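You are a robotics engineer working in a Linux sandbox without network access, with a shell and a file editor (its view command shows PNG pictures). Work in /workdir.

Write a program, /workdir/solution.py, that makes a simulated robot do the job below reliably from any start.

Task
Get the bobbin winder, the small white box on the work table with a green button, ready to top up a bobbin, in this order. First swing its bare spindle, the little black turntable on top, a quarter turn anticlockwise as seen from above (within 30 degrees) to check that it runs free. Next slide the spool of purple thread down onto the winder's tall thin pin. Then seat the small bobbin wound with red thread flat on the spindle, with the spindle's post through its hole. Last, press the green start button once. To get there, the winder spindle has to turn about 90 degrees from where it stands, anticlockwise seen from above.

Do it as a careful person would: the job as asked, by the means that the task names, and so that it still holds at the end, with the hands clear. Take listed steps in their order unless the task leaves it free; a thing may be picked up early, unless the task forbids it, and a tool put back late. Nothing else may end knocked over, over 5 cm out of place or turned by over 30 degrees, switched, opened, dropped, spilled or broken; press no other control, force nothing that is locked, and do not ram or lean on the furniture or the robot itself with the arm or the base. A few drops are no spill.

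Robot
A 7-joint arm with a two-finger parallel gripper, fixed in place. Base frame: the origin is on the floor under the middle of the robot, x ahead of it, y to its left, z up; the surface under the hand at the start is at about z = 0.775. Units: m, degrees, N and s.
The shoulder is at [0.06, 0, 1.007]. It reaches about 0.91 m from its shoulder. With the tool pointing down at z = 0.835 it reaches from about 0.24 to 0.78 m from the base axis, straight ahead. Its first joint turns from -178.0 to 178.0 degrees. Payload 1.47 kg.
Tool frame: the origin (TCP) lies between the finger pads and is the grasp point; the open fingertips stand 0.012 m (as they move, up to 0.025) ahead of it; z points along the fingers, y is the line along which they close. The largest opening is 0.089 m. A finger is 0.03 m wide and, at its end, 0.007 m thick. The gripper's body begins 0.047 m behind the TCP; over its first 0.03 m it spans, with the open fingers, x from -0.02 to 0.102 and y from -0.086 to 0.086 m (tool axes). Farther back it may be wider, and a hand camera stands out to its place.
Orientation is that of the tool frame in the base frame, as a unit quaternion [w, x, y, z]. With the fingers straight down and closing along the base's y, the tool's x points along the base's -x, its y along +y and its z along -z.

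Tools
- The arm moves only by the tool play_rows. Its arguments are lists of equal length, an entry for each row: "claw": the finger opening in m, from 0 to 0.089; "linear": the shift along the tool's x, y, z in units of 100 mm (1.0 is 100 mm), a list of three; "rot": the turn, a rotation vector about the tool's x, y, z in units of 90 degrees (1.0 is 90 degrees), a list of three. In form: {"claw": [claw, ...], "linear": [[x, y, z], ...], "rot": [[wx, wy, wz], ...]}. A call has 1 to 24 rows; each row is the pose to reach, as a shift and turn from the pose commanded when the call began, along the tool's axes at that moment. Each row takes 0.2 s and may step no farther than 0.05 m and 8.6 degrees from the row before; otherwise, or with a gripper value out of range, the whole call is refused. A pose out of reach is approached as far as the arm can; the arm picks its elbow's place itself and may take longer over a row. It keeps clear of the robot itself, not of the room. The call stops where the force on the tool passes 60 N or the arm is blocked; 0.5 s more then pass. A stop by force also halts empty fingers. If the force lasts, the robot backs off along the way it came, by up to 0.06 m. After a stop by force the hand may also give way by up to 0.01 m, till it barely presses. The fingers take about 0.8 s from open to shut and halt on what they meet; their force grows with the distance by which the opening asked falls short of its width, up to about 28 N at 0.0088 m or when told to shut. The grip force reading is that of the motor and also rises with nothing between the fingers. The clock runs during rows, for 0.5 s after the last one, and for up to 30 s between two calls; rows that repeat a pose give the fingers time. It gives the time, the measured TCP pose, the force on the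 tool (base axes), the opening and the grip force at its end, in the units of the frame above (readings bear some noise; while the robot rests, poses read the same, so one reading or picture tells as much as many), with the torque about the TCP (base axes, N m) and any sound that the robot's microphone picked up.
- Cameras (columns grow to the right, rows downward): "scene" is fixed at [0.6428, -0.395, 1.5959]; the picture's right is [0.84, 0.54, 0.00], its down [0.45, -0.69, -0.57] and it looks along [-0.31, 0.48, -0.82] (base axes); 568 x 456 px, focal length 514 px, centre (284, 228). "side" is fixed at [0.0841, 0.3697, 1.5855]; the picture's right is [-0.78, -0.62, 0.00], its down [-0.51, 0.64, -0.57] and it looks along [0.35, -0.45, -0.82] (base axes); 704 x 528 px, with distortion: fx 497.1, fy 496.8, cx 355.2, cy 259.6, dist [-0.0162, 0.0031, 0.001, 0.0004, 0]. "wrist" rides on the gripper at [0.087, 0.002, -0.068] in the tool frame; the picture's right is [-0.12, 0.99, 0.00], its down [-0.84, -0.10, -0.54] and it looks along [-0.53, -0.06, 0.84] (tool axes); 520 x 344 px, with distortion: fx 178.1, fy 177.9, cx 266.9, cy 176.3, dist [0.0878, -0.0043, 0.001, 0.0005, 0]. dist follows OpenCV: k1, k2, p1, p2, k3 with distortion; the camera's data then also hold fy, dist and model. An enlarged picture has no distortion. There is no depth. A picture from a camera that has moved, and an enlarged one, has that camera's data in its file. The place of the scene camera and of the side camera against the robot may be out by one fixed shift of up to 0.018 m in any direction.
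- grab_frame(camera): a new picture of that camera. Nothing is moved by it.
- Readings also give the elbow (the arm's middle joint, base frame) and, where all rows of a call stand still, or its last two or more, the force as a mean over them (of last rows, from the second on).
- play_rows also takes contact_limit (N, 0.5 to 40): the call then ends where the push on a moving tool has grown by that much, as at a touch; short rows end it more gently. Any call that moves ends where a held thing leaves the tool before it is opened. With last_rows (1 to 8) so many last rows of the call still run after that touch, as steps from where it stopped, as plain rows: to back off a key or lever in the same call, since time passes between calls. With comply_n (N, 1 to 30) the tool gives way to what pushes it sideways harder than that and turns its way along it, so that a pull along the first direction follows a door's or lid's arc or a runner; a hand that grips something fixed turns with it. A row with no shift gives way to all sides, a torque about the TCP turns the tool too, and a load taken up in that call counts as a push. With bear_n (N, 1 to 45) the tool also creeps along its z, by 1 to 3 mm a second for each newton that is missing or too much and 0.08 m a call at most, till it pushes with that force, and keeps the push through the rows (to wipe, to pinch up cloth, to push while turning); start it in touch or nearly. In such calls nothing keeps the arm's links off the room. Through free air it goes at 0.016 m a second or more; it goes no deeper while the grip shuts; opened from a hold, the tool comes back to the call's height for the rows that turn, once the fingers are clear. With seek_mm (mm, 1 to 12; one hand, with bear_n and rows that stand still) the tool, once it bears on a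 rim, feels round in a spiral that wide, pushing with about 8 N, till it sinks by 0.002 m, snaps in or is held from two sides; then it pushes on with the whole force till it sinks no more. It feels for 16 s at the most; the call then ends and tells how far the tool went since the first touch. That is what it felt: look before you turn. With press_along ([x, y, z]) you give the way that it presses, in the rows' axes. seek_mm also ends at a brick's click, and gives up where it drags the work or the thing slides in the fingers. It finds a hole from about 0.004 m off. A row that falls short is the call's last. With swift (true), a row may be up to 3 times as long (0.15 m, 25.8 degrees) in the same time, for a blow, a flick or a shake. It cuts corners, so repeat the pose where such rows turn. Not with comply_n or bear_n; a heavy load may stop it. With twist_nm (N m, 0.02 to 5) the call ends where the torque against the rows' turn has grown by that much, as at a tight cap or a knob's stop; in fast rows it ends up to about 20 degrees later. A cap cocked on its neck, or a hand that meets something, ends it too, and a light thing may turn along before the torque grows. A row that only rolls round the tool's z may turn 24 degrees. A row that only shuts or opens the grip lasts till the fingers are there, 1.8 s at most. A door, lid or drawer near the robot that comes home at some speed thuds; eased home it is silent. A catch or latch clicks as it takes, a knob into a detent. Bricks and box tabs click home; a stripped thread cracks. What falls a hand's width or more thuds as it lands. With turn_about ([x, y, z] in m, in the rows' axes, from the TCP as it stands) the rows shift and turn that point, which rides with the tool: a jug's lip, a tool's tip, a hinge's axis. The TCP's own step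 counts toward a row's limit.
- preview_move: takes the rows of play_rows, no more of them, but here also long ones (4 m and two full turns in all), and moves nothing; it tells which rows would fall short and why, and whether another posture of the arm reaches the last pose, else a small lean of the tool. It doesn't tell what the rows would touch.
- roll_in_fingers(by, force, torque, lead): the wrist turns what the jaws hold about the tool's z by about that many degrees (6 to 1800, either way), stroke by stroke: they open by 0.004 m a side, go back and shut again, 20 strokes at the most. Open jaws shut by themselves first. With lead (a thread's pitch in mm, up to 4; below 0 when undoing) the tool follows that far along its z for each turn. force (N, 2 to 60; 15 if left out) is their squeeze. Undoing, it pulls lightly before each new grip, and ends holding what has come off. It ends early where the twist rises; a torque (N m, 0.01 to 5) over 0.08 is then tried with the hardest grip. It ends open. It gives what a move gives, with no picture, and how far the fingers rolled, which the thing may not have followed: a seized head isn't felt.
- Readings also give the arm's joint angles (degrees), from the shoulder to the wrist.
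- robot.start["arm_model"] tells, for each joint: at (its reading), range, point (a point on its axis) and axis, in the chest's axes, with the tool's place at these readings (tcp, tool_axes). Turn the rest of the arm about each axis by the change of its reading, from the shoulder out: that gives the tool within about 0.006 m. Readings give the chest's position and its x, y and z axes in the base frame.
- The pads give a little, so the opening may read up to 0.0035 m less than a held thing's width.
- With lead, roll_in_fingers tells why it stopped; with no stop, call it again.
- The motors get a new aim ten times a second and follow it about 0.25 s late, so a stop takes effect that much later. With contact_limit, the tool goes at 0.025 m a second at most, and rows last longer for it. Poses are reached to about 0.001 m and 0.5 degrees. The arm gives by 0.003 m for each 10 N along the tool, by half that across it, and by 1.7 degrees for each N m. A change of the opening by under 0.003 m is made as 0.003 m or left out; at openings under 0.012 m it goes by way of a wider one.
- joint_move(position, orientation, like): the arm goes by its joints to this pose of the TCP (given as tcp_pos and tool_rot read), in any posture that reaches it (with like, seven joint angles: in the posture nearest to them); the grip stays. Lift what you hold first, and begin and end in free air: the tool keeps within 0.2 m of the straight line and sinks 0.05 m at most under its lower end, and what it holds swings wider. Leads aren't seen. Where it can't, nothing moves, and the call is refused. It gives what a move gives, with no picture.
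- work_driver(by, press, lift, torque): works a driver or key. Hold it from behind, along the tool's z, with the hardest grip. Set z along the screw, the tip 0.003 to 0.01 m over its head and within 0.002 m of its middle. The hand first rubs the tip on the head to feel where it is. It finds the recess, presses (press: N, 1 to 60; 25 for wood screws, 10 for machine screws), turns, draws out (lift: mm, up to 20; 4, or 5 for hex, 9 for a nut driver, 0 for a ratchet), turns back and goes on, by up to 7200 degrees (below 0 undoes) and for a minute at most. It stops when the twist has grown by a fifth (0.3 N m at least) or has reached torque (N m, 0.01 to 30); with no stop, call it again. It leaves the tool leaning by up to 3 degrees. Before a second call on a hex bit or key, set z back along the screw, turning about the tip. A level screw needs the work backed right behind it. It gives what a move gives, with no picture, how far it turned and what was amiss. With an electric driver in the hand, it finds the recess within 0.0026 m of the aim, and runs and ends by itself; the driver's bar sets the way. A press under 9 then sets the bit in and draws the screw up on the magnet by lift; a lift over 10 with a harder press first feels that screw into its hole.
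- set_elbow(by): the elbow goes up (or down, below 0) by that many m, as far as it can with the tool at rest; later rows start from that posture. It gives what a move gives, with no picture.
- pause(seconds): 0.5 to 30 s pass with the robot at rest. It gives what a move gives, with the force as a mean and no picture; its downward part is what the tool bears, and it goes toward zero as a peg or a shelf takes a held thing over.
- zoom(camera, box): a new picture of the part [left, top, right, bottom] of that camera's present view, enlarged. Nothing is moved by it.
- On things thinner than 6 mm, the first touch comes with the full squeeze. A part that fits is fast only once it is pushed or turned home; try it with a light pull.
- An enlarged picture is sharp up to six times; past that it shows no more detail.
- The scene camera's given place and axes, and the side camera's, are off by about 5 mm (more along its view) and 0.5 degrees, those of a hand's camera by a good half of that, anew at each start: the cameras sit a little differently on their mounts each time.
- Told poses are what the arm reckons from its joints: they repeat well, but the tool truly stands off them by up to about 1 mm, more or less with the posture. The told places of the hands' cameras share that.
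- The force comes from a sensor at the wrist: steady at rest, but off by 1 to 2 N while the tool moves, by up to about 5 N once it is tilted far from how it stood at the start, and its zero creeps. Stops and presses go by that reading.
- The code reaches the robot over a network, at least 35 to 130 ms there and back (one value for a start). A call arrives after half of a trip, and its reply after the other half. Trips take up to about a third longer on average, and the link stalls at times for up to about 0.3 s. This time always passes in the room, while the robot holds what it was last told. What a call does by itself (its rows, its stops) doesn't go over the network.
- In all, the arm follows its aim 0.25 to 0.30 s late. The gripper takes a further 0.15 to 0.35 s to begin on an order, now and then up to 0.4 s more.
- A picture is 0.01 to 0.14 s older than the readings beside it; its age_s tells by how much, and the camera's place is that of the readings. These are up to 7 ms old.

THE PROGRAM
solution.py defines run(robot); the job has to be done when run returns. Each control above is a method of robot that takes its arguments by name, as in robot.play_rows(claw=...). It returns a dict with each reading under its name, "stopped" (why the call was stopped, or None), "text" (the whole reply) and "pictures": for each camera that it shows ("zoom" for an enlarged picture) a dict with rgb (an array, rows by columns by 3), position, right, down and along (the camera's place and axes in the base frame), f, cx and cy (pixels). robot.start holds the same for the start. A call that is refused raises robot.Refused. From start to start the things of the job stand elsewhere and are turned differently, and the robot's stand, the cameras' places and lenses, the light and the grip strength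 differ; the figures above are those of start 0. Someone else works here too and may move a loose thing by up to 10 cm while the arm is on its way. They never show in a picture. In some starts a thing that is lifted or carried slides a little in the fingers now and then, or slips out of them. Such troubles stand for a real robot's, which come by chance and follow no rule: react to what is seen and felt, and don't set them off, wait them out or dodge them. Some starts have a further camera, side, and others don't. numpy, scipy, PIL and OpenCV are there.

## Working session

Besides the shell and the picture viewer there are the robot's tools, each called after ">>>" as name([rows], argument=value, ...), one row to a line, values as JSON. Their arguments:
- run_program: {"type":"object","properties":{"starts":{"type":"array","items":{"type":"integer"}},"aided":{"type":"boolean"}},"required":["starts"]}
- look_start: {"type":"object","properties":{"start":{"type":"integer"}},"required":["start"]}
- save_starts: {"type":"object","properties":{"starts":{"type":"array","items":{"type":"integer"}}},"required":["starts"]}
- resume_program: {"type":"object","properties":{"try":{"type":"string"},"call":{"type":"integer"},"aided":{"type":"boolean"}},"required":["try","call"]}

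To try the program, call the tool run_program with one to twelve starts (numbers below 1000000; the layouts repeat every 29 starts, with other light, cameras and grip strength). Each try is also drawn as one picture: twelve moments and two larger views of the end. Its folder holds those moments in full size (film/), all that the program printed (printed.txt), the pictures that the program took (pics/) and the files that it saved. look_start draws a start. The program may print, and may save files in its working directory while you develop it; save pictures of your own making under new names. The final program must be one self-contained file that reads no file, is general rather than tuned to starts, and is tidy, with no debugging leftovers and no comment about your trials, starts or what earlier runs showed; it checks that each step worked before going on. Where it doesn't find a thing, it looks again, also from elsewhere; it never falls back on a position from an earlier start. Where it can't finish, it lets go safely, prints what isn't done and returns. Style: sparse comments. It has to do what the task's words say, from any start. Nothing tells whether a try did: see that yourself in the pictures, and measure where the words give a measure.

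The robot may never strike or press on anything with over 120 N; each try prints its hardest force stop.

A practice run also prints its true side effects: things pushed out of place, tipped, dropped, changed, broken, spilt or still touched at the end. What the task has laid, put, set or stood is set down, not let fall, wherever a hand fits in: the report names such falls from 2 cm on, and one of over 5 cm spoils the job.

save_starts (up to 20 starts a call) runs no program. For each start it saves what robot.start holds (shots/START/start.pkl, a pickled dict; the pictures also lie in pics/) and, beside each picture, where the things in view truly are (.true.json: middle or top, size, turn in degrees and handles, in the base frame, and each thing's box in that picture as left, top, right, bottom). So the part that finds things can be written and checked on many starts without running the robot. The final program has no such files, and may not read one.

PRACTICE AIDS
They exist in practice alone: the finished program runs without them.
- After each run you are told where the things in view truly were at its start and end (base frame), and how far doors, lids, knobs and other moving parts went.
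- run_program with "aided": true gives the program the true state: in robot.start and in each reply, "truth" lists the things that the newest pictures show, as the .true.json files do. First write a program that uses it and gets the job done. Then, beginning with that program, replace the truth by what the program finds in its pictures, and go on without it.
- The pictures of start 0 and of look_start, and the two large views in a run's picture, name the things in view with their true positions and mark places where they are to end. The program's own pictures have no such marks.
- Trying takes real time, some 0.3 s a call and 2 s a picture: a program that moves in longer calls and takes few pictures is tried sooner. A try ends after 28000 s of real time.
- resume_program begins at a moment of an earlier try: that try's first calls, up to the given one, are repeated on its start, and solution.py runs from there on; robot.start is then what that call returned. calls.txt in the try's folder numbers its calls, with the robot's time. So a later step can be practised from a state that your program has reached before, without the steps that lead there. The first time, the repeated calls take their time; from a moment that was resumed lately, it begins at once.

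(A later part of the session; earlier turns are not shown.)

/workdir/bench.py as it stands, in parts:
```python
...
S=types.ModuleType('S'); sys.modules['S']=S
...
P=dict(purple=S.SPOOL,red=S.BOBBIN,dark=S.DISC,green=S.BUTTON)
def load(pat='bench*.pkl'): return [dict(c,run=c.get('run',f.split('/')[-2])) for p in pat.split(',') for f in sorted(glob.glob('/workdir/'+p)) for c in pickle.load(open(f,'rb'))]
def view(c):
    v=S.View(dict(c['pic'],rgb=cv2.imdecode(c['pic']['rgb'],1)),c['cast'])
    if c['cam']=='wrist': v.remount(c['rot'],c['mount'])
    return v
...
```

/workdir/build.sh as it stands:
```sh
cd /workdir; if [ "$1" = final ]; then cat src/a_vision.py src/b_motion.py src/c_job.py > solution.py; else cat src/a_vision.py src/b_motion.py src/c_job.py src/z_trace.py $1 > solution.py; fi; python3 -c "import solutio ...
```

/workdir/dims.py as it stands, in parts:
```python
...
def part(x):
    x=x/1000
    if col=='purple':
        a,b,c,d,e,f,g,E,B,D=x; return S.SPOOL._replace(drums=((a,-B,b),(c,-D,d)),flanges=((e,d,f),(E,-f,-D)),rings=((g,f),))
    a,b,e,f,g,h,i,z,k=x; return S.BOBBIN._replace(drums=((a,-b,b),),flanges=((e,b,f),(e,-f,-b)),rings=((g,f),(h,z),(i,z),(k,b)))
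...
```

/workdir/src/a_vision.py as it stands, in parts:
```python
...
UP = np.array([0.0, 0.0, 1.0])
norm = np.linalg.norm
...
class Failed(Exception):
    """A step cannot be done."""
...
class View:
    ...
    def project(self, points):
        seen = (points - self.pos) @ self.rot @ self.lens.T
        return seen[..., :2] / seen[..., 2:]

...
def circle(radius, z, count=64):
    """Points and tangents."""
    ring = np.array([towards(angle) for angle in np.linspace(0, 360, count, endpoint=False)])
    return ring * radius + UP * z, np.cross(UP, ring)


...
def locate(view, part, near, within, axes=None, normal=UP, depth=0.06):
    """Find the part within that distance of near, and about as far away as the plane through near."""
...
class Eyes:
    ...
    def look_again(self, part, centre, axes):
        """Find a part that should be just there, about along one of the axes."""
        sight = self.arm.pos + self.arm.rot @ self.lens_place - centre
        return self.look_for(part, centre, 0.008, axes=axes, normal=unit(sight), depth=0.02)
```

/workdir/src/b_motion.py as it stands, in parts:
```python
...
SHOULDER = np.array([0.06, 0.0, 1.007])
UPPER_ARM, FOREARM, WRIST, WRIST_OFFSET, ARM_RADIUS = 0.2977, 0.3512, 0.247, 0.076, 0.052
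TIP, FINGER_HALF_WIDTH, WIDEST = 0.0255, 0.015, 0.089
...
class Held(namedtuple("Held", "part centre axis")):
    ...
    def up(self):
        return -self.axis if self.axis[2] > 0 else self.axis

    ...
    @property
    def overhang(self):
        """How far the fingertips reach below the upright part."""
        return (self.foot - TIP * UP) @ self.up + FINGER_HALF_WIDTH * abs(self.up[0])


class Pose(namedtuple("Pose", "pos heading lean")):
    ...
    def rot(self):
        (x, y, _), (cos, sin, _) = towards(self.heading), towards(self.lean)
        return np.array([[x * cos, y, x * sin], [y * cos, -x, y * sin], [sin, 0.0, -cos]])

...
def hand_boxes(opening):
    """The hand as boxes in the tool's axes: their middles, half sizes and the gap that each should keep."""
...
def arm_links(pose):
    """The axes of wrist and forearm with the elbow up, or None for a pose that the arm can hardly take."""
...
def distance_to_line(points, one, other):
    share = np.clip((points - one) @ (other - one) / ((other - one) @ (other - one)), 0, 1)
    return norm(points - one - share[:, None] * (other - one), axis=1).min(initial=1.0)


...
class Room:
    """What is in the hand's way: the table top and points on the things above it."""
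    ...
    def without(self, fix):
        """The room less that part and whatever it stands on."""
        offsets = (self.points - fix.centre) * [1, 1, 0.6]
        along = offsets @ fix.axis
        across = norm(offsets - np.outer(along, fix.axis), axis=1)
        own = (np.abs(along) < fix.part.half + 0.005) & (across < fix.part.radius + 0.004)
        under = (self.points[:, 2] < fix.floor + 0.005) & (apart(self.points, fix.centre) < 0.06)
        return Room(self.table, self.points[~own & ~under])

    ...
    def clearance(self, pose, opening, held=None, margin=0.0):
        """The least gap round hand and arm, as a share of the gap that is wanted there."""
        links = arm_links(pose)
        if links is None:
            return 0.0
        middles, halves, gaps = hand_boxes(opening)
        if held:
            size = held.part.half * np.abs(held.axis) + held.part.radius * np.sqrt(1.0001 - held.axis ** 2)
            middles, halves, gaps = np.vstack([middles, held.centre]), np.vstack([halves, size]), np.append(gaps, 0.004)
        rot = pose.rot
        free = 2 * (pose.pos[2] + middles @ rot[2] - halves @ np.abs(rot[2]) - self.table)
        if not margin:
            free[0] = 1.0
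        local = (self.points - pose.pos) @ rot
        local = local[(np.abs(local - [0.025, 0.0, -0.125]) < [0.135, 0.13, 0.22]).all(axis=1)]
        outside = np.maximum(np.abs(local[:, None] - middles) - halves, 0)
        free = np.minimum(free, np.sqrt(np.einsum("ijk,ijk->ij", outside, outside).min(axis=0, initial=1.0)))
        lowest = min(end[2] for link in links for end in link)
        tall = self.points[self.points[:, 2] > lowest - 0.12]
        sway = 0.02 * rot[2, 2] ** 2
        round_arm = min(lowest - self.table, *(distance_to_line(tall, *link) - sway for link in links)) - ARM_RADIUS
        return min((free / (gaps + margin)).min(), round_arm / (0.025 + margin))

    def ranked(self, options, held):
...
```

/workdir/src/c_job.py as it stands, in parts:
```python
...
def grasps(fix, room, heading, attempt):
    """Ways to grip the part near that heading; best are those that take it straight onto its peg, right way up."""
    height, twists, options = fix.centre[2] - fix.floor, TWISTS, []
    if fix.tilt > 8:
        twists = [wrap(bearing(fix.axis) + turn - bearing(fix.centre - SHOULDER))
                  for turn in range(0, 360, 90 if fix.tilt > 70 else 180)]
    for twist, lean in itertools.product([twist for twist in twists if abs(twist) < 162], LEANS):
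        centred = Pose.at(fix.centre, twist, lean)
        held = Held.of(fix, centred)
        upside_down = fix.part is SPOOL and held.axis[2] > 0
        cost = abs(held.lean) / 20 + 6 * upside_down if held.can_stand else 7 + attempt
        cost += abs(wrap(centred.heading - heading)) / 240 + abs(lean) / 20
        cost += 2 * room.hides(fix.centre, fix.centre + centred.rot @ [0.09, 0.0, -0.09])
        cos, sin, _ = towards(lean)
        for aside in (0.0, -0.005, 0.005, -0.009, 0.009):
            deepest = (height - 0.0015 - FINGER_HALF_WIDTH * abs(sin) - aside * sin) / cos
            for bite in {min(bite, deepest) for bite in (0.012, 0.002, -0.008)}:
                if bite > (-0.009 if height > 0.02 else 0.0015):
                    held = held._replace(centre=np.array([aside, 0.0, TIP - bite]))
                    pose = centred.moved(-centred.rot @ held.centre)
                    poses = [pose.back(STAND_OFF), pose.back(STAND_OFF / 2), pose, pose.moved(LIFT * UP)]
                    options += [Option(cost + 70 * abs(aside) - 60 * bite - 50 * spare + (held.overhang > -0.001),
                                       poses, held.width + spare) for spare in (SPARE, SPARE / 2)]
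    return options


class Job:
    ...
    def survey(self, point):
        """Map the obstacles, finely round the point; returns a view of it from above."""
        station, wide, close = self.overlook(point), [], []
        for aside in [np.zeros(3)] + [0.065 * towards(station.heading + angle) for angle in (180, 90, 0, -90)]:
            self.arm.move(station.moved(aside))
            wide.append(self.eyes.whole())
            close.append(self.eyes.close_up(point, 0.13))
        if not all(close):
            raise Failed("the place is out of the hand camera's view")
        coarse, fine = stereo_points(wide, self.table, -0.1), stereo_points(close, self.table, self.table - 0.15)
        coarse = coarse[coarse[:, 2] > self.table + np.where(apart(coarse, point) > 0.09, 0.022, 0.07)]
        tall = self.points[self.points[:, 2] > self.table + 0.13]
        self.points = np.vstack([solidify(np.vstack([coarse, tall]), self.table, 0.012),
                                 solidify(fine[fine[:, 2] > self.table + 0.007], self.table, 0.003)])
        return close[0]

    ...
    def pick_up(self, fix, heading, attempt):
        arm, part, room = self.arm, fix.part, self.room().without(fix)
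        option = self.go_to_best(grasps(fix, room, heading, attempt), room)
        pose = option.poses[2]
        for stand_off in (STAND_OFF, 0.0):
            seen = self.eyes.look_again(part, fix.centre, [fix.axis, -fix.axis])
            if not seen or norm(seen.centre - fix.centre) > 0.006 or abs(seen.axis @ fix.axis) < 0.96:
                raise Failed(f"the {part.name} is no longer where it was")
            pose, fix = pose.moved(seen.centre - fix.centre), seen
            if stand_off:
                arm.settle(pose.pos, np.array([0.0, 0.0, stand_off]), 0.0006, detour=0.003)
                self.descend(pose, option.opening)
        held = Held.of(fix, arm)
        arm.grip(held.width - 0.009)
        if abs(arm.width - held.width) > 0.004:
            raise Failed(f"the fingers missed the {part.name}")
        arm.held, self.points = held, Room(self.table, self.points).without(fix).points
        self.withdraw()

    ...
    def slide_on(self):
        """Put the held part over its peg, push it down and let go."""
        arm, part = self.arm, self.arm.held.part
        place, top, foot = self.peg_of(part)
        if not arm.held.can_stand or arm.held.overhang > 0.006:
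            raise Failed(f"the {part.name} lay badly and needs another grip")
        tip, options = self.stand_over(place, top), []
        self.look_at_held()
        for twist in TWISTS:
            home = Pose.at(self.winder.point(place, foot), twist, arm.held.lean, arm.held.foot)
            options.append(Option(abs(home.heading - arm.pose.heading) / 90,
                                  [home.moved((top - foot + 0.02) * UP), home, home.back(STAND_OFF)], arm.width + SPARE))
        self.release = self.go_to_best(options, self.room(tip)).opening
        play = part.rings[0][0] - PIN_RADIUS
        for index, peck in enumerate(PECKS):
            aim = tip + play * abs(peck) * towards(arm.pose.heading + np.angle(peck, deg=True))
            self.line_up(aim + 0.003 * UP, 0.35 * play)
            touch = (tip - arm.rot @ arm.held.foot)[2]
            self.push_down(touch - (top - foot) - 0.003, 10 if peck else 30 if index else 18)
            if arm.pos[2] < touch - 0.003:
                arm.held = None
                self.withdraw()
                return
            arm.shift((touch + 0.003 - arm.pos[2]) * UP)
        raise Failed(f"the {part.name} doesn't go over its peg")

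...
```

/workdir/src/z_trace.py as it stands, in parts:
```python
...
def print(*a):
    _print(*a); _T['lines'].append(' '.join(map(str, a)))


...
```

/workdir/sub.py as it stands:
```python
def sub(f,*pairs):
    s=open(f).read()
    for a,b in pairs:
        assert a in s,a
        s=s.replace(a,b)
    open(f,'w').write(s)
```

```bash
cd /workdir && cat > t12.py <<'E'
import pickle,sys,numpy as np,types,glob,re,cv2
from bench import *
def case(run,n):
    c=[c for c in pickle.load(open(f'runs/{run}/cases.pkl','rb')) if c['n']==n][0]
    fix=S.locate(view(c),P[c['colour']],c['near'],c['within'],**c['kw'])
    L=pickle.load(open(f'runs/{run}/log.pkl','rb')); i=[i for i,l in enumerate(L) if l[0]=='view' and l[1]==n][0]
    cl=[l for l in L[:i] if l[0]=='cloud'][-1]
    return fix,S.Room(cl[3],cl[4].astype(float)).without(fix)
def why(room,pose,opening):
    links=S.arm_links(pose)
    if links is None: return 'nolink'
    m,h,g=S.hand_boxes(opening); rot=pose.rot
    t=2*(pose.pos[2]+m@rot[2]-h@np.abs(rot[2])-room.table)/g; t[0]=9
    d=np.linalg.norm(np.maximum(np.abs(((room.points-pose.pos)@rot)[:,None]-m)-h,0),axis=2)/g
    i,k=np.unravel_index(d.argmin(),d.shape)
    return f"table box{t.argmin()} {t.min():.2f} | box{k} {d.min():.2f} {(room.points[i]-[0,0,room.table])*1000} | arm {[round(S.distance_to_line(room.points,*l)*1000) for l in links]} low {(min(e[2] for l in links for e in l)-room.table)*1000:.0f}"
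if __name__=='__main__':
  for n in map(int,sys.argv[2:]):
    fix,room=case(sys.argv[1],n); print(n,fix.centre*1000,fix.axis.round(2).tolist(),fix.match); best={}
    for o in S.grasps(fix,room,0,0):
        cs=[room.clearance(p,o.opening) for p in o.poses]; r=min(cs+[1.5]); k=(round(o.poses[0].heading),o.poses[0].lean)
        tot=o.cost+3*(1.5/max(r,.01)-1)
        if k not in best or tot<best[k][0]: best[k]=(tot,r,o,int(np.argmin(cs)))
    for k,(tot,r,o,i) in sorted(best.items(),key=lambda x:x[1][0])[:(99 if fix.tilt>70 else 8)]:
        if fix.tilt<70 or k[1] in(-35,55): print('  ',k,f'{o.cost:.1f} {tot:.1f} {r:.2f}',i,why(room,o.poses[i],o.opening))
E
python3 t12.py 016_start7 55 71 103; python3 t12.py 016_start11 79 99
```

```text
55 [341.6  10.6 751.6] [-0.27, -0.96, -0.0] 0.7625765661206187
   (-15, -35) 8.3 8.3 1.50 0 table box5 8.48 | box4 2.01 [ 483.6 -121.3  185.5] | arm [157, 175] low 332
   (75, -35) 10.6 11.2 1.26 2 table box5 2.82 | box0 1.26 [325.2  27.7  12. ] | arm [194, 213] low 270
   (-105, -35) 4.8 12.1 0.44 2 table box5 2.82 | box0 0.44 [359.1   2.2   7.1] | arm [147, 177] low 262
   (75, 55) 4.6 13.6 0.38 2 table box4 3.02 | box0 0.38 [359.1   2.2   7.1] | arm [151, 181] low 226
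   (-105, 55) 10.7 14.8 0.64 2 table box4 3.02 | box0 0.64 [325.2  27.7  12. ] | arm [150, 183] low 227
   (-15, 55) 8.9 455.9 0.00 0 nolink
71 [424.9  72.4 752.7] [0.19, -0.98, 0.0] 0.6270377074721639
   (101, -35) 9.8 9.8 1.50 2 table box5 1.98 | box0 2.20 [409.3  49.1  10.6] | arm [142, 177] low 255
   (-79, 55) 9.9 9.9 1.50 2 table box4 2.19 | box0 2.31 [409.3  49.1  10.6] | arm [162, 195] low 213
   (-79, -35) 3.7 450.7 0.00 0 table box5 7.89 | box6 0.00 [ 447.7 -129.   140.6] | arm [141, 150] low 305
   (101, 55) 4.0 451.0 -0.25 2 table box4 2.19 | box7 0.00 [ 447.7 -129.   185.6] | arm [52, 53] low 213
   (11, -35) 7.7 454.7 -1.11 0 table box5 7.89 | box6 0.95 [629.5 149.6 137.3] | arm [38, 78] low 330
   (11, 55) 8.9 455.9 0.00 0 nolink
103 [463.4  80.1 752.7] [0.19, -0.98, 0.01] 0.722808221129795
   (101, -35) 9.9 9.9 1.50 1 table box5 4.91 | box7 3.09 [531.5 193.3 324.3] | arm [106, 143] low 278
   (-79, 55) 9.9 9.9 1.50 2 table box4 2.17 | box0 2.05 [447.7  59.1   8.2] | arm [138, 167] low 210
   (-79, -35) 3.7 450.7 0.00 0 table box5 7.87 | box6 0.00 [ 483.6 -121.3  140.5] | arm [125, 145] low 303
   (101, 55) 3.9 450.9 -1.00 2 table box4 2.17 | box7 0.00 [ 461.1 -125.8  181.6] | arm [34, 51] low 210
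   (11, -35) 7.7 454.7 -1.28 1 table box5 4.91 | box7 0.21 [629.4 160.6 184.1] | arm [33, 73] low 303
   (11, 55) 8.8 455.8 0.00 0 nolink
79 [399.1 492.1 745.5] [-0.0, 0.0, 1.0] 0.8032239450863109
   (-5, 0) -0.9 446.1 -0.44 0 table box0 9.00 | box3 0.00 [401.6 563.4 145.7] | arm [61, 88] low 339
   (10, 0) -0.9 446.1 -0.44 0 table box0 9.00 | box3 0.00 [401.6 563.4 145.7] | arm [61, 88] low 339
   (-20, 0) -0.9 446.1 -0.44 0 table box0 9.00 | box4 0.00 [376.  558.  250.7] | arm [61, 88] low 339
   (25, 0) -0.9 446.1 -0.44 0 table box0 9.00 | box4 0.00 [407.3 557.2 177.8] | arm [61, 88] low 339
   (-35, 0) -0.8 446.2 -0.44 0 table box0 9.00 | box4 0.00 [376.  558.  250.7] | arm [61, 88] low 339
   (40, 0) -0.8 446.2 -0.44 0 table box0 9.00 | box5 0.21 [453.8 570.  167.9] | arm [61, 88] low 339
   (-50, 0) -0.7 446.3 -0.44 0 table box0 9.00 | box4 0.00 [407.3 557.2 177.8] | arm [61, 88] low 339
   (-65, 0) -0.7 446.3 -0.44 0 table box0 9.00 | box4 0.00 [407.3 557.2 177.8] | arm [61, 88] low 339
99 [399.1 492.4 745.5] [-0.0, 0.0, 1.0] 0.8112601489892515
   (-5, 0) -0.9 446.1 -0.46 0 table box0 9.00 | box3 0.00 [401.6 563.4 145.7] | arm [61, 88] low 339
   (10, 0) -0.9 446.1 -0.46 0 table box0 9.00 | box3 0.00 [401.6 563.4 145.7] | arm [61, 88] low 339
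   (-20, 0) -0.9 446.1 -0.46 0 table box0 9.00 | box4 0.00 [376.  558.  250.7] | arm [61, 88] low 339
   (25, 0) -0.9 446.1 -0.46 0 table box0 9.00 | box4 0.00 [407.3 557.2 177.8] | arm [61, 88] low 339
   (-35, 0) -0.8 446.2 -0.46 0 table box0 9.00 | box4 0.00 [376.  558.  250.7] | arm [61, 88] low 339
   (40, 0) -0.8 446.2 -0.46 0 table box0 9.00 | box5 0.20 [453.8 570.  167.9] | arm [61, 88] low 339
   (-50, 0) -0.7 446.3 -0.46 0 table box0 9.00 | box4 0.00 [407.3 557.2 177.8] | arm [61, 88] low 339
   (-65, 0) -0.7 446.3 -0.46 0 table box0 9.00 | box4 0.00 [407.3 557.2 177.8] | arm [61, 88] low 339
```

```bash
cd /workdir && sed -i 's/99 if fix.tilt>70 else 8/999/; s/if fix.tilt<70 or k\[1\] in(-35,55)/if k[1] in((-35,55) if fix.tilt>70 else (12,-12))/' t12.py && python3 t12.py 016_start11 79 | sort -t, -k2,2n -s | cut -c1-130; cat > t13.py <<'E'
import pickle,sys,numpy as np,cv2
from bench import *
ims=[]
for run,k in zip(sys.argv[1::2],sys.argv[2::2]):
    L=pickle.load(open(f'runs/{run}/log.pkl','rb')); i=[i for i,l in enumerate(L) if l[0]=='cloud'][int(k)]; cl=L[i]
    l=[l for l in L[:i] if l[0]=='view'][-10]
    v=view(dict(pic=l[3],cast=l[4],cam='wrist',rot=l[7],mount=l[5])); im=cv2.resize(v.rgb[:,:,::-1],None,fx=3,fy=3)
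    p=cl[4]; p=p[np.argsort(p[:,2])]
    for u,z in zip(v.project(p),p[:,2]-cl[3]):
        if z>.1: cv2.circle(im,(int(u[0]*3),int(u[1]*3)),2,cv2.applyColorMap(np.uint8([[min(255,z/.35*255)]]),cv2.COLORMAP_JET)[0,0].tolist(),-1)
    ims.append(im[50:750])
cv2.imwrite('pics/m.png',np.vstack(ims))
E
python3 t13.py 016_start7 0 016_start7 3
```

```text
   (-5, -12) 0.7 447.7 -0.11 3 table box0 9.00 | box3 0.00 [415.7 558.  117.7] | arm [68, 108] low 305
   (10, -12) 0.8 447.8 -0.40 3 table box0 9.00 | box3 0.00 [401.6 563.4 145.7] | arm [61, 101] low 309
   (-20, -12) 0.8 447.8 0.00 2 table box1 6.92 | box3 0.00 [415.7 558.   87.7] | arm [83, 121] low 272
   (25, -12) 0.8 447.8 -0.76 3 table box0 9.00 | box4 0.00 [407.3 557.2 177.8] | arm [52, 92] low 312
   (-35, -12) 0.9 447.9 0.00 2 table box1 6.92 | box0 0.00 [391.5 513.1  12.6] | arm [89, 127] low 267
   (40, -12) 0.9 447.9 -1.16 1 table box0 9.00 | box4 0.00 [401.6 563.4 145.7] | arm [42, 81] low 317
   (-80, -12) 1.0 448.0 0.00 2 table box1 6.92 | box0 0.00 [394.4 507.9  14. ] | arm [108, 139] low 256
   (-95, -12) 1.1 448.1 0.00 2 table box1 6.92 | box0 0.00 [394.4 507.9  14. ] | arm [116, 143] low 254
   (145, -12) 1.3 448.3 -0.67 0 table box0 9.00 | box7 0.00 [324.  519.7 322.8] | arm [54, 56] low 331
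   (205, -12) 1.3 448.3 0.00 1 table box0 9.00 | box4 0.00 [407.3 557.2 147.8] | arm [118, 123] low 286
   (160, -12) 1.4 448.4 0.00 0 table box0 9.00 | box7 0.00 [324.  519.7 322.8] | arm [71, 72] low 327
   (190, -12) 1.4 448.4 0.00 0 table box0 9.00 | box7 0.00 [324.  519.7 322.8] | arm [103, 105] low 320
   (175, -12) 1.4 448.4 0.00 0 table box0 9.00 | box7 0.00 [324.  519.7 322.8] | arm [88, 89] low 323
   (-50, -12) 2.9 449.9 0.00 2 table box1 6.92 | box4 0.00 [415.7 558.  117.7] | arm [95, 131] low 263
   (55, -12) 2.9 449.9 -1.61 1 table box0 9.00 | box4 0.00 [385.2 565.  219.6] | arm [31, 69] low 319
   (-65, -12) 3.0 450.0 0.00 2 table box1 6.92 | box5 0.00 [441.7 409.   68.5] | arm [101, 135] low 260
   (70, -12) 3.0 450.0 -2.04 1 table box0 9.00 | box4 0.00 [375.6 569.4 220.5] | arm [20, 58] low 317
   (85, -12) 3.1 450.1 -2.32 0 table box0 9.00 | box7 0.00 [358.2 545.  286.7] | arm [13, 47] low 346
   (100, -12) 3.1 450.1 -2.30 0 table box0 9.00 | box7 0.00 [353.4 542.2 274.2] | arm [14, 37] low 343
   (115, -12) 3.2 450.2 -1.88 0 table box0 9.00 | box7 0.00 [338.8 532.6 298.6] | arm [24, 34] low 339
   (130, -12) 3.2 450.2 -1.31 0 table box0 9.00 | box7 0.00 [324.  519.7 322.8] | arm [38, 42] low 335
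79 [399.1 492.1 745.5] [-0.0, 0.0, 1.0] 0.8032239450863109
   (-5, 12) 0.7 447.7 0.00 0 table box0 9.00 | box7 0.00 [324.  519.7 322.8] | arm [88, 89] low 323
   (10, 12) 0.7 447.7 0.00 0 table box0 9.00 | box7 0.00 [324.  519.7 322.8] | arm [103, 105] low 320
   (-20, 12) 0.8 447.8 0.00 0 table box0 9.00 | box7 0.00 [324.  519.7 322.8] | arm [71, 72] low 327
   (25, 12) 0.8 447.8 0.00 2 table box1 6.92 | box0 0.00 [391.5 513.1  12.6] | arm [129, 133] low 254
   (-35, 12) 0.8 447.8 -0.67 0 table box0 9.00 | box7 0.00 [324.  519.7 322.8] | arm [54, 56] low 331
   (40, 12) 0.9 447.9 0.00 2 table box1 6.92 | box0 0.00 [391.5 513.1  12.6] | arm [132, 141] low 254
   (-50, 12) 0.9 447.9 -1.31 0 table box0 9.00 | box7 0.00 [324.  519.7 322.8] | arm [38, 42] low 335
   (55, 12) 0.9 447.9 0.00 1 table box0 9.00 | box6 0.00 [441.8 566.1 172.7] | arm [122, 138] low 288
   (-65, 12) 1.0 448.0 -1.88 0 table box0 9.00 | box7 0.00 [338.8 532.6 298.6] | arm [24, 34] low 339
   (-80, 12) 1.0 448.0 -2.30 0 table box0 9.00 | box7 0.00 [353.4 542.2 274.2] | arm [14, 37] low 343
   (-95, 12) 1.1 448.1 -2.32 0 table box0 9.00 | box7 0.00 [358.2 545.  286.7] | arm [13, 47] low 346
   (115, 12) 1.2 448.2 0.00 0 table box0 9.00 | box6 0.00 [376.  558.  250.7] | arm [100, 135] low 323
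   (130, 12) 1.3 448.3 0.00 2 table box1 6.92 | box0 0.00 [394.4 507.9  14. ] | arm [95, 131] low 263
   (145, 12) 1.3 448.3 0.00 2 table box1 6.92 | box0 0.00 [391.5 513.1  12.6] | arm [89, 127] low 267
   (205, 12) 1.4 448.4 -0.76 3 table box0 9.00 | box4 0.00 [407.3 557.2 177.8] | arm [52, 92] low 312
   (160, 12) 1.4 448.4 0.00 2 table box1 6.92 | box3 0.00 [415.7 558.   87.7] | arm [83, 121] low 272
   (190, 12) 1.4 448.4 -0.40 3 table box0 9.00 | box3 0.00 [401.6 563.4 145.7] | arm [61, 101] low 309
   (175, 12) 1.4 448.4 -0.11 3 table box0 9.00 | box3 0.00 [415.7 558.  117.7] | arm [68, 108] low 305
   (70, 12) 3.0 450.0 0.00 0 table box0 9.00 | box5 0.00 [407.3 557.2 177.8] | arm [117, 139] low 317
   (85, 12) 3.1 450.1 0.00 0 table box0 9.00 | box6 0.00 [385.2 565.  219.6] | arm [111, 139] low 318
   (100, 12) 3.1 450.1 0.00 0 table box0 9.00 | box6 0.00 [376.  558.  250.7] | arm [105, 137] low 320
```

View /workdir/pics/m.png

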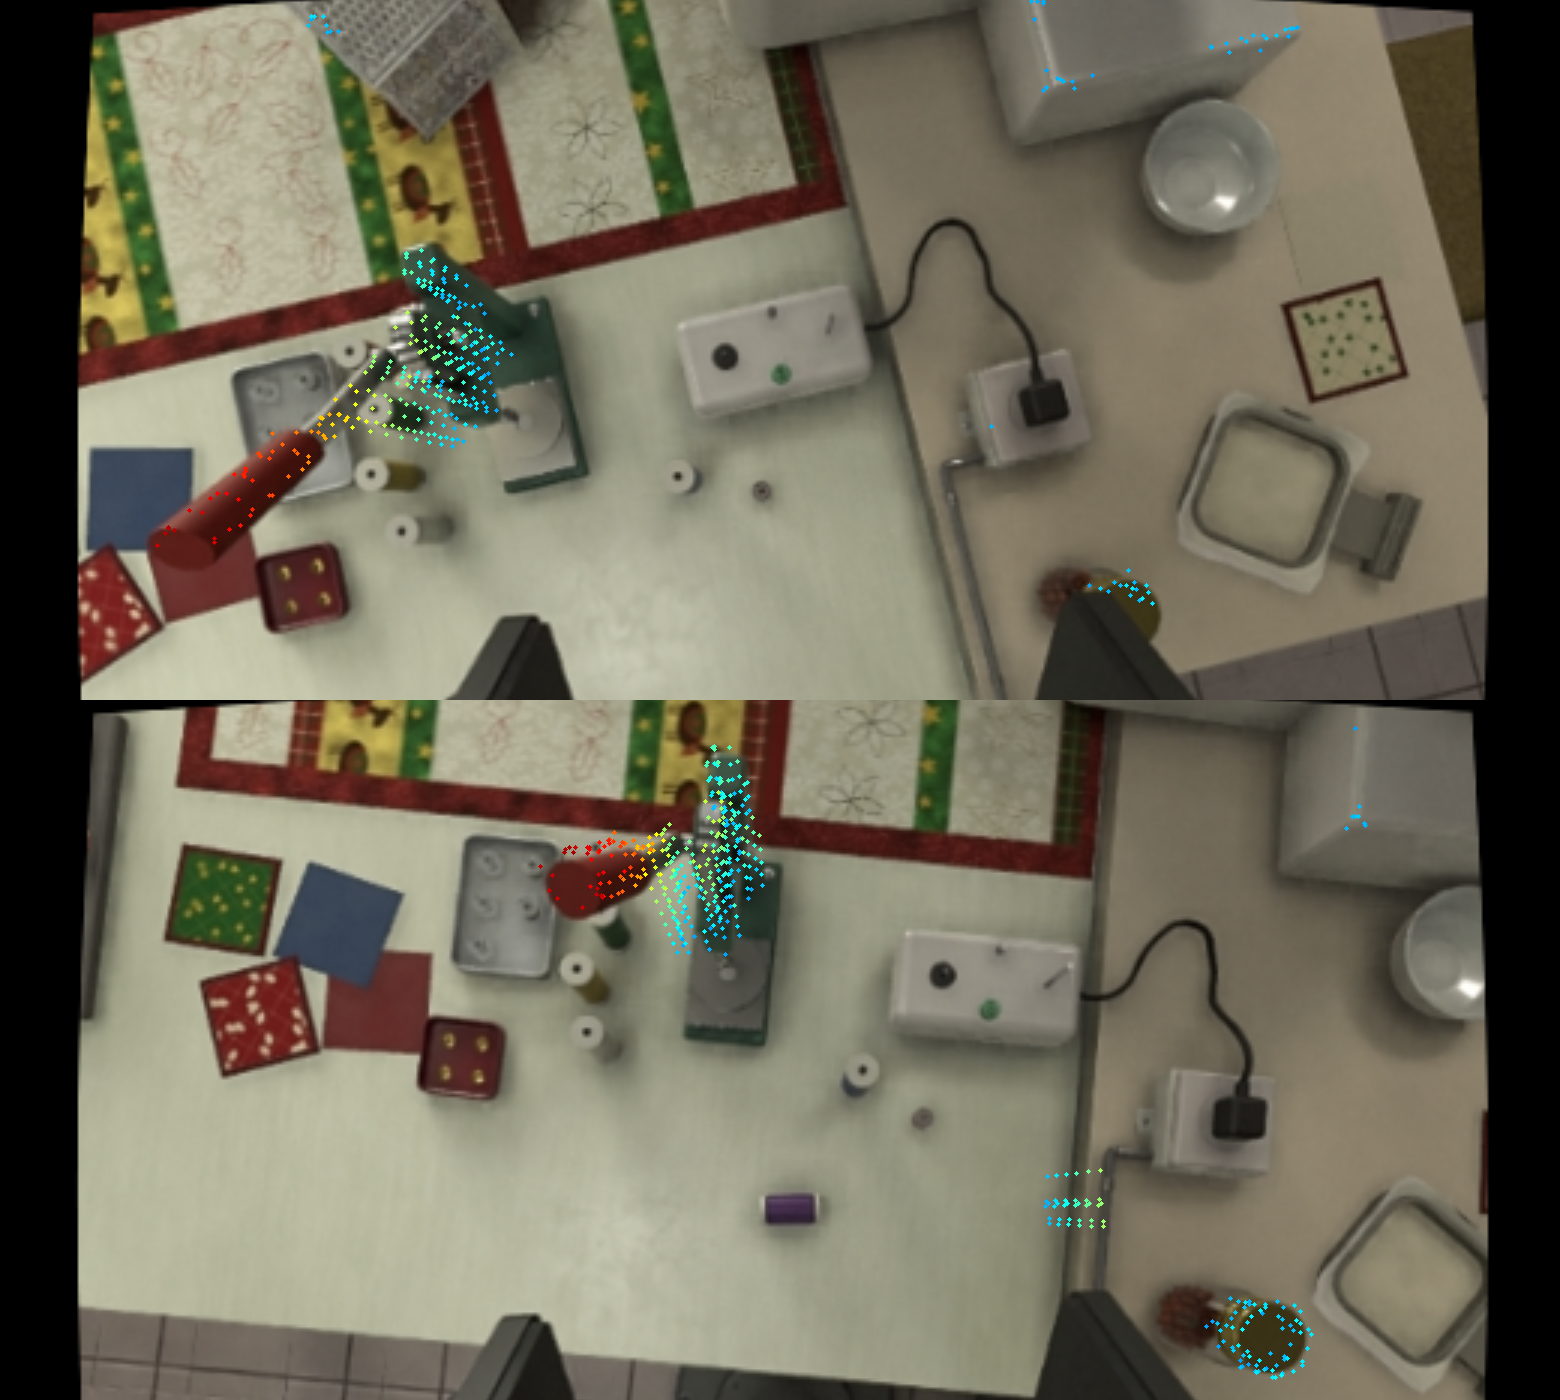

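```bash
cd /workdir && python3 - <<'E'
from sub import sub
sub('src/b_motion.py',
('''        tall = self.points[self.points[:, 2] > lowest - 0.12]
        sway = 0.02 * rot[2, 2] ** 2
        round_arm = min(lowest - self.table, *(distance_to_line(tall, *link) - sway for link in links)) - ARM_RADIUS
        return min((free / (gaps + margin)).min(), round_arm / (0.025 + margin))
''','''        tall = self.points[self.points[:, 2] > lowest - 0.12]
        round_arm = min(lowest - self.table, *(distance_to_line(tall, *link) for link in links)) - ARM_RADIUS
        return min((free / (gaps + margin)).min(), round_arm / (0.045 + margin))
'''),('0.076, 0.052','0.076, 0.043'))
sub('src/c_job.py',('self.table + 0.13]','self.table + 0.2]'))
sub('t12.py',("if k[1] in((-35,55) if fix.tilt>70 else (12,-12))","if k[1] in (-35,55) if fix.tilt>70 else tot<12"))
E
python3 t12.py 014_start11 39 56 74| cut -c1-130; python3 t12.py 016_start11 79 99
```

```text
39 [240.2 575.8 765.7] [-0.0, -0.0, 1.0] 0.6629560354492863
   (-62, -35) 4.5 4.6 1.44 2 table box5 3.97 | box1 1.44 [274.  589.2  55.9] | arm [124, 151] low 239
   (223, 0) -0.5 4.9 0.54 2 table box0 9.00 | box2 0.54 [221.7 570.4  73.3] | arm [81, 112] low 287
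   (28, 0) 1.1 5.1 0.63 1 table box0 9.00 | box7 1.39 [324.3 535.  322.4] | arm [72, 106] low 319
   (208, 0) 1.6 5.7 0.63 1 table box0 9.00 | box7 1.39 [324.3 535.  322.4] | arm [72, 106] low 319
   (13, 0) 1.6 5.9 0.62 1 table box0 9.00 | box6 0.97 [374.5 570.7 214.7] | arm [71, 106] low 329
   (103, 55) 6.3 6.4 1.47 3 table box4 7.20 | box0 1.47 [221.7 570.4  58.3] | arm [150, 187] low 235
   (43, 0) 1.1 6.5 0.54 2 table box0 9.00 | box2 0.54 [221.7 570.4  73.3] | arm [81, 112] low 287
   (193, 0) 2.2 6.5 0.62 1 table box0 9.00 | box7 1.21 [324.3 535.  322.4] | arm [71, 106] low 329
   (118, 55) 6.1 8.1 0.90 2 table box4 3.86 | box4 0.90 [365.  493.3  34.8] | arm [139, 176] low 206
   (58, 0) 2.1 9.5 0.43 2 table box0 9.00 | box1 0.43 [265.3 592.1  55.5] | arm [74, 108] low 297
56 [240.3 575.6 765.8] [-0.0, -0.0, 1.0] 0.6679496304723745
   (-62, -35) 4.5 4.7 1.42 2 table box5 3.98 | box1 1.42 [274.4 589.4  45.6] | arm [124, 151] low 240
   (223, 0) 0.7 4.9 0.63 3 table box0 9.00 | box0 1.63 [221.3 571.8  70.8] | arm [71, 107] low 337
   (28, 0) 1.1 5.1 0.63 1 table box0 9.00 | box7 1.35 [322.7 534.8 322.7] | arm [72, 105] low 319
   (208, 0) 1.6 5.7 0.63 1 table box0 9.00 | box7 1.35 [322.7 534.8 322.7] | arm [72, 105] low 319
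   (13, 0) 1.6 5.9 0.62 1 table box0 9.00 | box6 0.95 [374.5 570.7 214.7] | arm [71, 106] low 329
   (103, 55) 6.3 6.4 1.49 2 table box4 3.46 | box0 1.49 [221.3 571.8  40.8] | arm [158, 194] low 211
   (118, 55) 6.4 6.4 1.50 2 table box4 3.46 | box0 1.73 [271.3 589.2  28.2] | arm [142, 179] low 204
   (43, 0) 2.3 6.5 0.63 3 table box0 9.00 | box0 1.63 [221.3 571.8  70.8] | arm [71, 107] low 337
   (193, 0) 2.2 6.5 0.62 1 table box0 9.00 | box7 1.14 [322.7 534.8 322.7] | arm [71, 106] low 329
   (58, 0) 2.1 8.9 0.46 2 table box0 9.00 | box1 0.46 [266.4 591.3  59. ] | arm [74, 107] low 297
   (178, 0) 2.5 9.1 0.47 2 table box0 9.00 | box2 0.47 [221.3 571.8  70.8] | arm [78, 111] low 307
   (133, 55) 6.2 11.8 0.52 2 table box4 4.38 | box1 0.52 [274.4 589.4  45.6] | arm [118, 155] low 207
74 [240.4 576.7 765.8] [0.0, -0.0, 1.0] 0.7239811189893991
   (28, 12) -0.1 -0.1 1.50 3 table box0 9.00 | box6 2.72 [379.9 586.5 164. ] | arm [111, 147] low 296
   (13, 12) -0.2 -0.1 1.46 3 table box0 9.00 | box6 2.13 [374.5 570.7 154.7] | arm [109, 147] low 299
   (43, 12) -0.0 -0.0 1.50 3 table box0 9.00 | box7 2.68 [322.7 534.8 322.7] | arm [113, 147] low 294
   (58, 12) 0.0 0.0 1.50 3 table box0 9.00 | box7 2.30 [322.7 534.8 322.7] | arm [116, 146] low 294
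   (-2, 12) 0.1 0.1 1.50 3 table box0 9.00 | box0 2.24 [261.5 600.4  42.4] | arm [111, 149] low 302
   (223, -12) 0.4 0.4 1.50 3 table box0 9.00 | box7 2.68 [322.7 534.8 322.7] | arm [113, 147] low 294
   (208, -12) 0.4 0.4 1.50 3 table box0 9.00 | box7 3.16 [322.7 534.8 322.7] | arm [111, 147] low 296
   (73, 12) 0.4 0.4 1.50 3 table box0 9.00 | box7 2.09 [322.7 534.8 322.7] | arm [122, 147] low 294
   (193, -12) 0.5 0.6 1.46 3 table box0 9.00 | box1 2.52 [261.5 600.4  57.4] | arm [109, 147] low 299
   (178, -12) 0.9 0.9 1.50 3 table box0 9.00 | box0 2.24 [261.5 600.4  42.4] | arm [111, 149] low 302
   (13, 24) 1.0 1.0 1.50 3 table box0 9.00 | box0 2.15 [262.5 596.7  56.3] | arm [139, 177] low 279
   (-17, 12) 1.1 1.1 1.50 3 table box0 9.00 | box0 1.74 [261.5 600.4  57.4] | arm [112, 150] low 315
   (28, 24) 1.1 1.1 1.50 3 table box0 9.00 | box0 2.82 [262.5 596.7  56.3] | arm [135, 174] low 272
   (88, 12) 0.8 1.2 1.33 2 table box0 9.00 | box2 1.33 [276.8 588.1  60. ] | arm [137, 153] low 262
   (-2, 0) -0.8 1.3 0.88 1 table box0 9.00 | box6 1.57 [374.5 570.7 199.7] | arm [83, 117] low 320
   (-2, 24) 1.3 1.3 1.50 2 table box1 8.65 | box0 1.97 [262.4 606.4  23.5] | arm [146, 185] low 256
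   (208, -24) 1.6 1.6 1.50 3 table box5 8.74 | box0 2.82 [262.5 596.7  56.3] | arm [135, 174] low 272
   (193, -24) 1.7 1.7 1.50 3 table box5 8.74 | box0 2.15 [262.5 596.7  56.3] | arm [139, 177] low 279
   (-17, 24) 1.7 1.7 1.50 2 table box1 8.00 | box0 1.55 [261.5 600.4  12.4] | arm [149, 187] low 260
   (163, -12) 1.7 1.7 1.50 3 table box0 9.00 | box0 1.74 [261.5 600.4  57.4] | arm [112, 150] low 315
   (43, 24) 1.8 1.8 1.50 3 table box0 9.00 | box0 3.98 [262.5 596.7  56.3] | arm [139, 176] low 274
   (223, 0) -0.2 1.9 0.89 1 table box0 9.00 | box7 1.89 [322.7 534.8 322.7] | arm [83, 117] low 320
   (208, 0) -0.2 1.9 0.90 1 table box0 9.00 | box7 1.59 [322.7 534.8 322.7] | arm [83, 118] low 320
   (73, 0) -0.5 1.9 0.84 1 table box0 9.00 | box7 2.09 [322.7 534.8 322.7] | arm [81, 114] low 320
   (193, 0) -0.1 1.9 0.89 1 table box0 9.00 | box7 1.72 [322.7 534.8 322.7] | arm [83, 118] low 320
   (178, 0) -0.0 2.1 0.88 1 table box0 9.00 | box7 2.18 [322.7 534.8 322.7] | arm [83, 117] low 320
   (178, -24) 2.1 2.1 1.50 2 table box5 5.18 | box0 1.97 [262.4 606.4  23.5] | arm [146, 185] low 256
   (223, -24) 2.2 2.2 1.50 3 table box0 9.00 | box0 3.98 [262.5 596.7  56.3] | arm [139, 176] low 274
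   (163, -24) 2.3 2.3 1.50 2 table box5 5.00 | box0 1.55 [261.5 600.4  12.4] | arm [149, 187] low 260
   (208, -35) 2.7 2.7 1.50 3 table box5 6.07 | box0 2.43 [262.5 596.7  56.3] | arm [160, 196] low 254
   (193, -35) 2.8 2.8 1.50 3 table box5 6.07 | box0 1.71 [262.5 596.7  56.3] | arm [171, 205] low 262
   (163, 0) 0.5 2.8 0.85 1 table box0 9.00 | box0 1.76 [261.5 600.4  57.4] | arm [81, 116] low 330
   (88, 0) 0.2 3.2 0.75 2 table box0 9.00 | box2 0.75 [276.8 588.1  60. ] | arm [85, 115] low 297
   (178, -35) 3.2 3.2 1.50 2 table box5 2.42 | box0 1.50 [262.4 606.4  23.5] | arm [185, 219] low 238
   (13, 0) 1.3 3.3 0.89 1 table box0 9.00 | box6 1.55 [374.5 570.7 199.7] | arm [83, 118] low 320
   (-17, 0) -0.1 3.3 0.70 0 table box0 9.00 | box6 0.70 [354.5 552.5 262.4] | arm [87, 122] low 362
   (28, 0) 1.3 3.4 0.90 1 table box0 9.00 | box7 1.59 [322.7 534.8 322.7] | arm [83, 118] low 320
   (-32, 24) 3.3 3.4 1.44 2 table box0 9.00 | box1 1.44 [262.4 606.4  53.5] | arm [152, 188] low 284
   (43, 0) 1.4 3.5 0.89 1 table box0 9.00 | box7 1.89 [322.7 534.8 322.7] | arm [83, 117] low 320
   (58, 0) 1.5 3.6 0.87 1 table box0 9.00 | box7 2.13 [322.7 534.8 322.7] | arm [82, 116] low 320
   (163, -35) 3.7 3.9 1.43 2 table box5 3.64 | box0 1.43 [261.5 600.4  27.4] | arm [189, 220] low 253
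   (148, -24) 3.8 3.9 1.44 2 table box5 7.03 | box1 1.44 [262.4 606.4  53.5] | arm [152, 188] low 284
   (-77, -24) 3.1 3.9 1.19 3 table box0 9.00 | box7 1.19 [327.5 513.5 330.1] | arm [161, 161] low 280
   (103, 24) 3.2 4.0 1.19 3 table box0 9.00 | box7 1.19 [327.5 513.5 330.1] | arm [161, 161] low 280
   (13, 55) 4.1 4.1 1.50 2 table box4 2.95 | box2 1.64 [197.5 614.5  14.7] | arm [253, 268] low 196
   (28, 55) 4.2 4.2 1.50 2 table box4 2.95 | box2 2.16 [196.3 613.3  14.7] | arm [239, 253] low 198
   (-77, -12) 2.3 4.2 0.91 2 table box0 9.00 | box1 0.91 [273.  589.   58.8] | arm [124, 136] low 282
   (43, 55) 4.3 4.3 1.50 2 table box4 2.95 | box1 2.75 [202.8 606.2   7.5] | arm [222, 231] low 206
   (103, 12) 2.4 4.3 0.91 2 table box0 9.00 | box1 0.91 [273.  589.   58.8] | arm [124, 136] low 282
   (148, -35) 4.5 4.6 1.47 2 table box5 3.98 | box5 1.47 [141.9 659.1  15.6] | arm [201, 225] low 262
   (-62, -35) 4.5 5.1 1.27 2 table box5 3.98 | box1 1.27 [276.8 588.1  45. ] | arm [124, 151] low 239
   (-2, 55) 4.7 5.2 1.28 2 table box4 3.67 | box4 1.28 [144.7 642.1  14.7] | arm [257, 257] low 200
   (103, 55) 5.7 5.7 1.50 2 table box4 4.39 | box0 1.51 [273.  589.   43.8] | arm [151, 189] low 217
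   (-17, 55) 5.7 6.0 1.38 2 table box4 4.90 | box4 1.38 [146.6 659.9  17.4] | arm [249, 251] low 209
   (-32, 12) 2.1 6.2 0.63 2 table box0 9.00 | box1 0.63 [262.2 603.9  56.6] | arm [107, 147] low 299
   (118, 55) 6.1 6.4 1.36 2 table box4 4.39 | box0 1.36 [267.2 592.1  39.6] | arm [135, 173] low 210
   (148, -12) 2.6 6.7 0.63 2 table box0 9.00 | box1 0.63 [262.2 603.9  56.6] | arm [107, 147] low 299
79 [399.1 492.1 745.5] [-0.0, 0.0, 1.0] 0.8032239450863109
   (-80, 0) 0.0 5.9 0.50 0 table box0 9.00 | box7 0.50 [340.6 527.2 322.7] | arm [69, 96] low 339
   (130, 0) 0.2 9.7 0.36 2 table box1 7.14 | box0 0.36 [404.1 506.1   7.1] | arm [86, 110] low 274
99 [399.1 492.4 745.5] [-0.0, 0.0, 1.0] 0.8112601489892515
   (-80, 0) 0.0 5.9 0.51 2 table box1 7.12 | box4 0.51 [414.5 557.4 120.6] | arm [88, 111] low 274
   (130, 0) 2.2 8.0 0.51 0 table box0 9.00 | box6 0.65 [373.7 568.5 238.4] | arm [66, 95] low 339
```

```bash
cd /workdir && python3 - <<'E'
from sub import sub
sub('src/b_motion.py',
('(across < fix.part.radius + 0.004)','(across < 1.4 * fix.part.radius)'),
('''    def overhang(self):
        """How far the fingertips reach below the upright part."""
        return (self.foot - TIP * UP) @ self.up + FINGER_HALF_WIDTH * abs(self.up[0])
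''','''    def fits_peg(self):
        """Whether it can go onto a peg like this: not seen end on, and with the fingertips hardly below it."""
        return -42 < self.lean < 32 and (self.foot - TIP * UP) @ self.up + FINGER_HALF_WIDTH * abs(self.up[0]) < 0.006
'''))
sub('src/c_job.py',
('(held.overhang > -0.001),','1.5 * (not held.fits_peg),'),
('''        if not arm.held.can_stand or arm.held.overhang > 0.006:
            raise Failed(f"the {part.name} lay badly and needs another grip")
''','''        if not arm.held.fits_peg:
            raise Failed(f"the {part.name} needs another grip")
'''),
('''            seen = self.eyes.look_again(part, fix.centre, [fix.axis, -fix.axis])
''','''            seen = self.eyes.look_again(part, fix.centre, [fix.axis, -fix.axis]) or (None if stand_off else fix)
'''))
E
bash build.sh; sed -i 's/for lean,c in(.*/for lean,c in((-35,[0,0,.022]),):/' t11.py; python3 t11.py | grep -v runs | head -8
```

```text
1376 solution.py
     -35  15 13 10  8  9 24  -  -  -  -  -  -  -  -  - 18 16 14 12 12 20
     -35  20 12  9  3  6 11  -  -  -  -  -  -  -  -  - 20 14 11 10 15 16
     -35  15 12  3  3  6 12  -  -  -  -  -  -  -  -  - 16 16 16 15 16 18
     -35  21  9  9  7  8  -  -  -  -  -  -  -  -  -  -  - 14 15 17 19 26
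     -35   6  7  4  5  5 11  -  -  -  -  -  -  -  -  - 18 16 14 16 18 19
     -35  15 10  8  5  5 13  -  -  -  -  -  -  -  -  - 17 15 14 14 15 13
     -35  11  8  4  2  4  -  -  -  -  -  -  -  -  -  -  - 12 10 11 11 10
     -35  13  3  5  3  -  -  -  -  -  -  -  -  -  -  -  -  - 13 15 16 21
```

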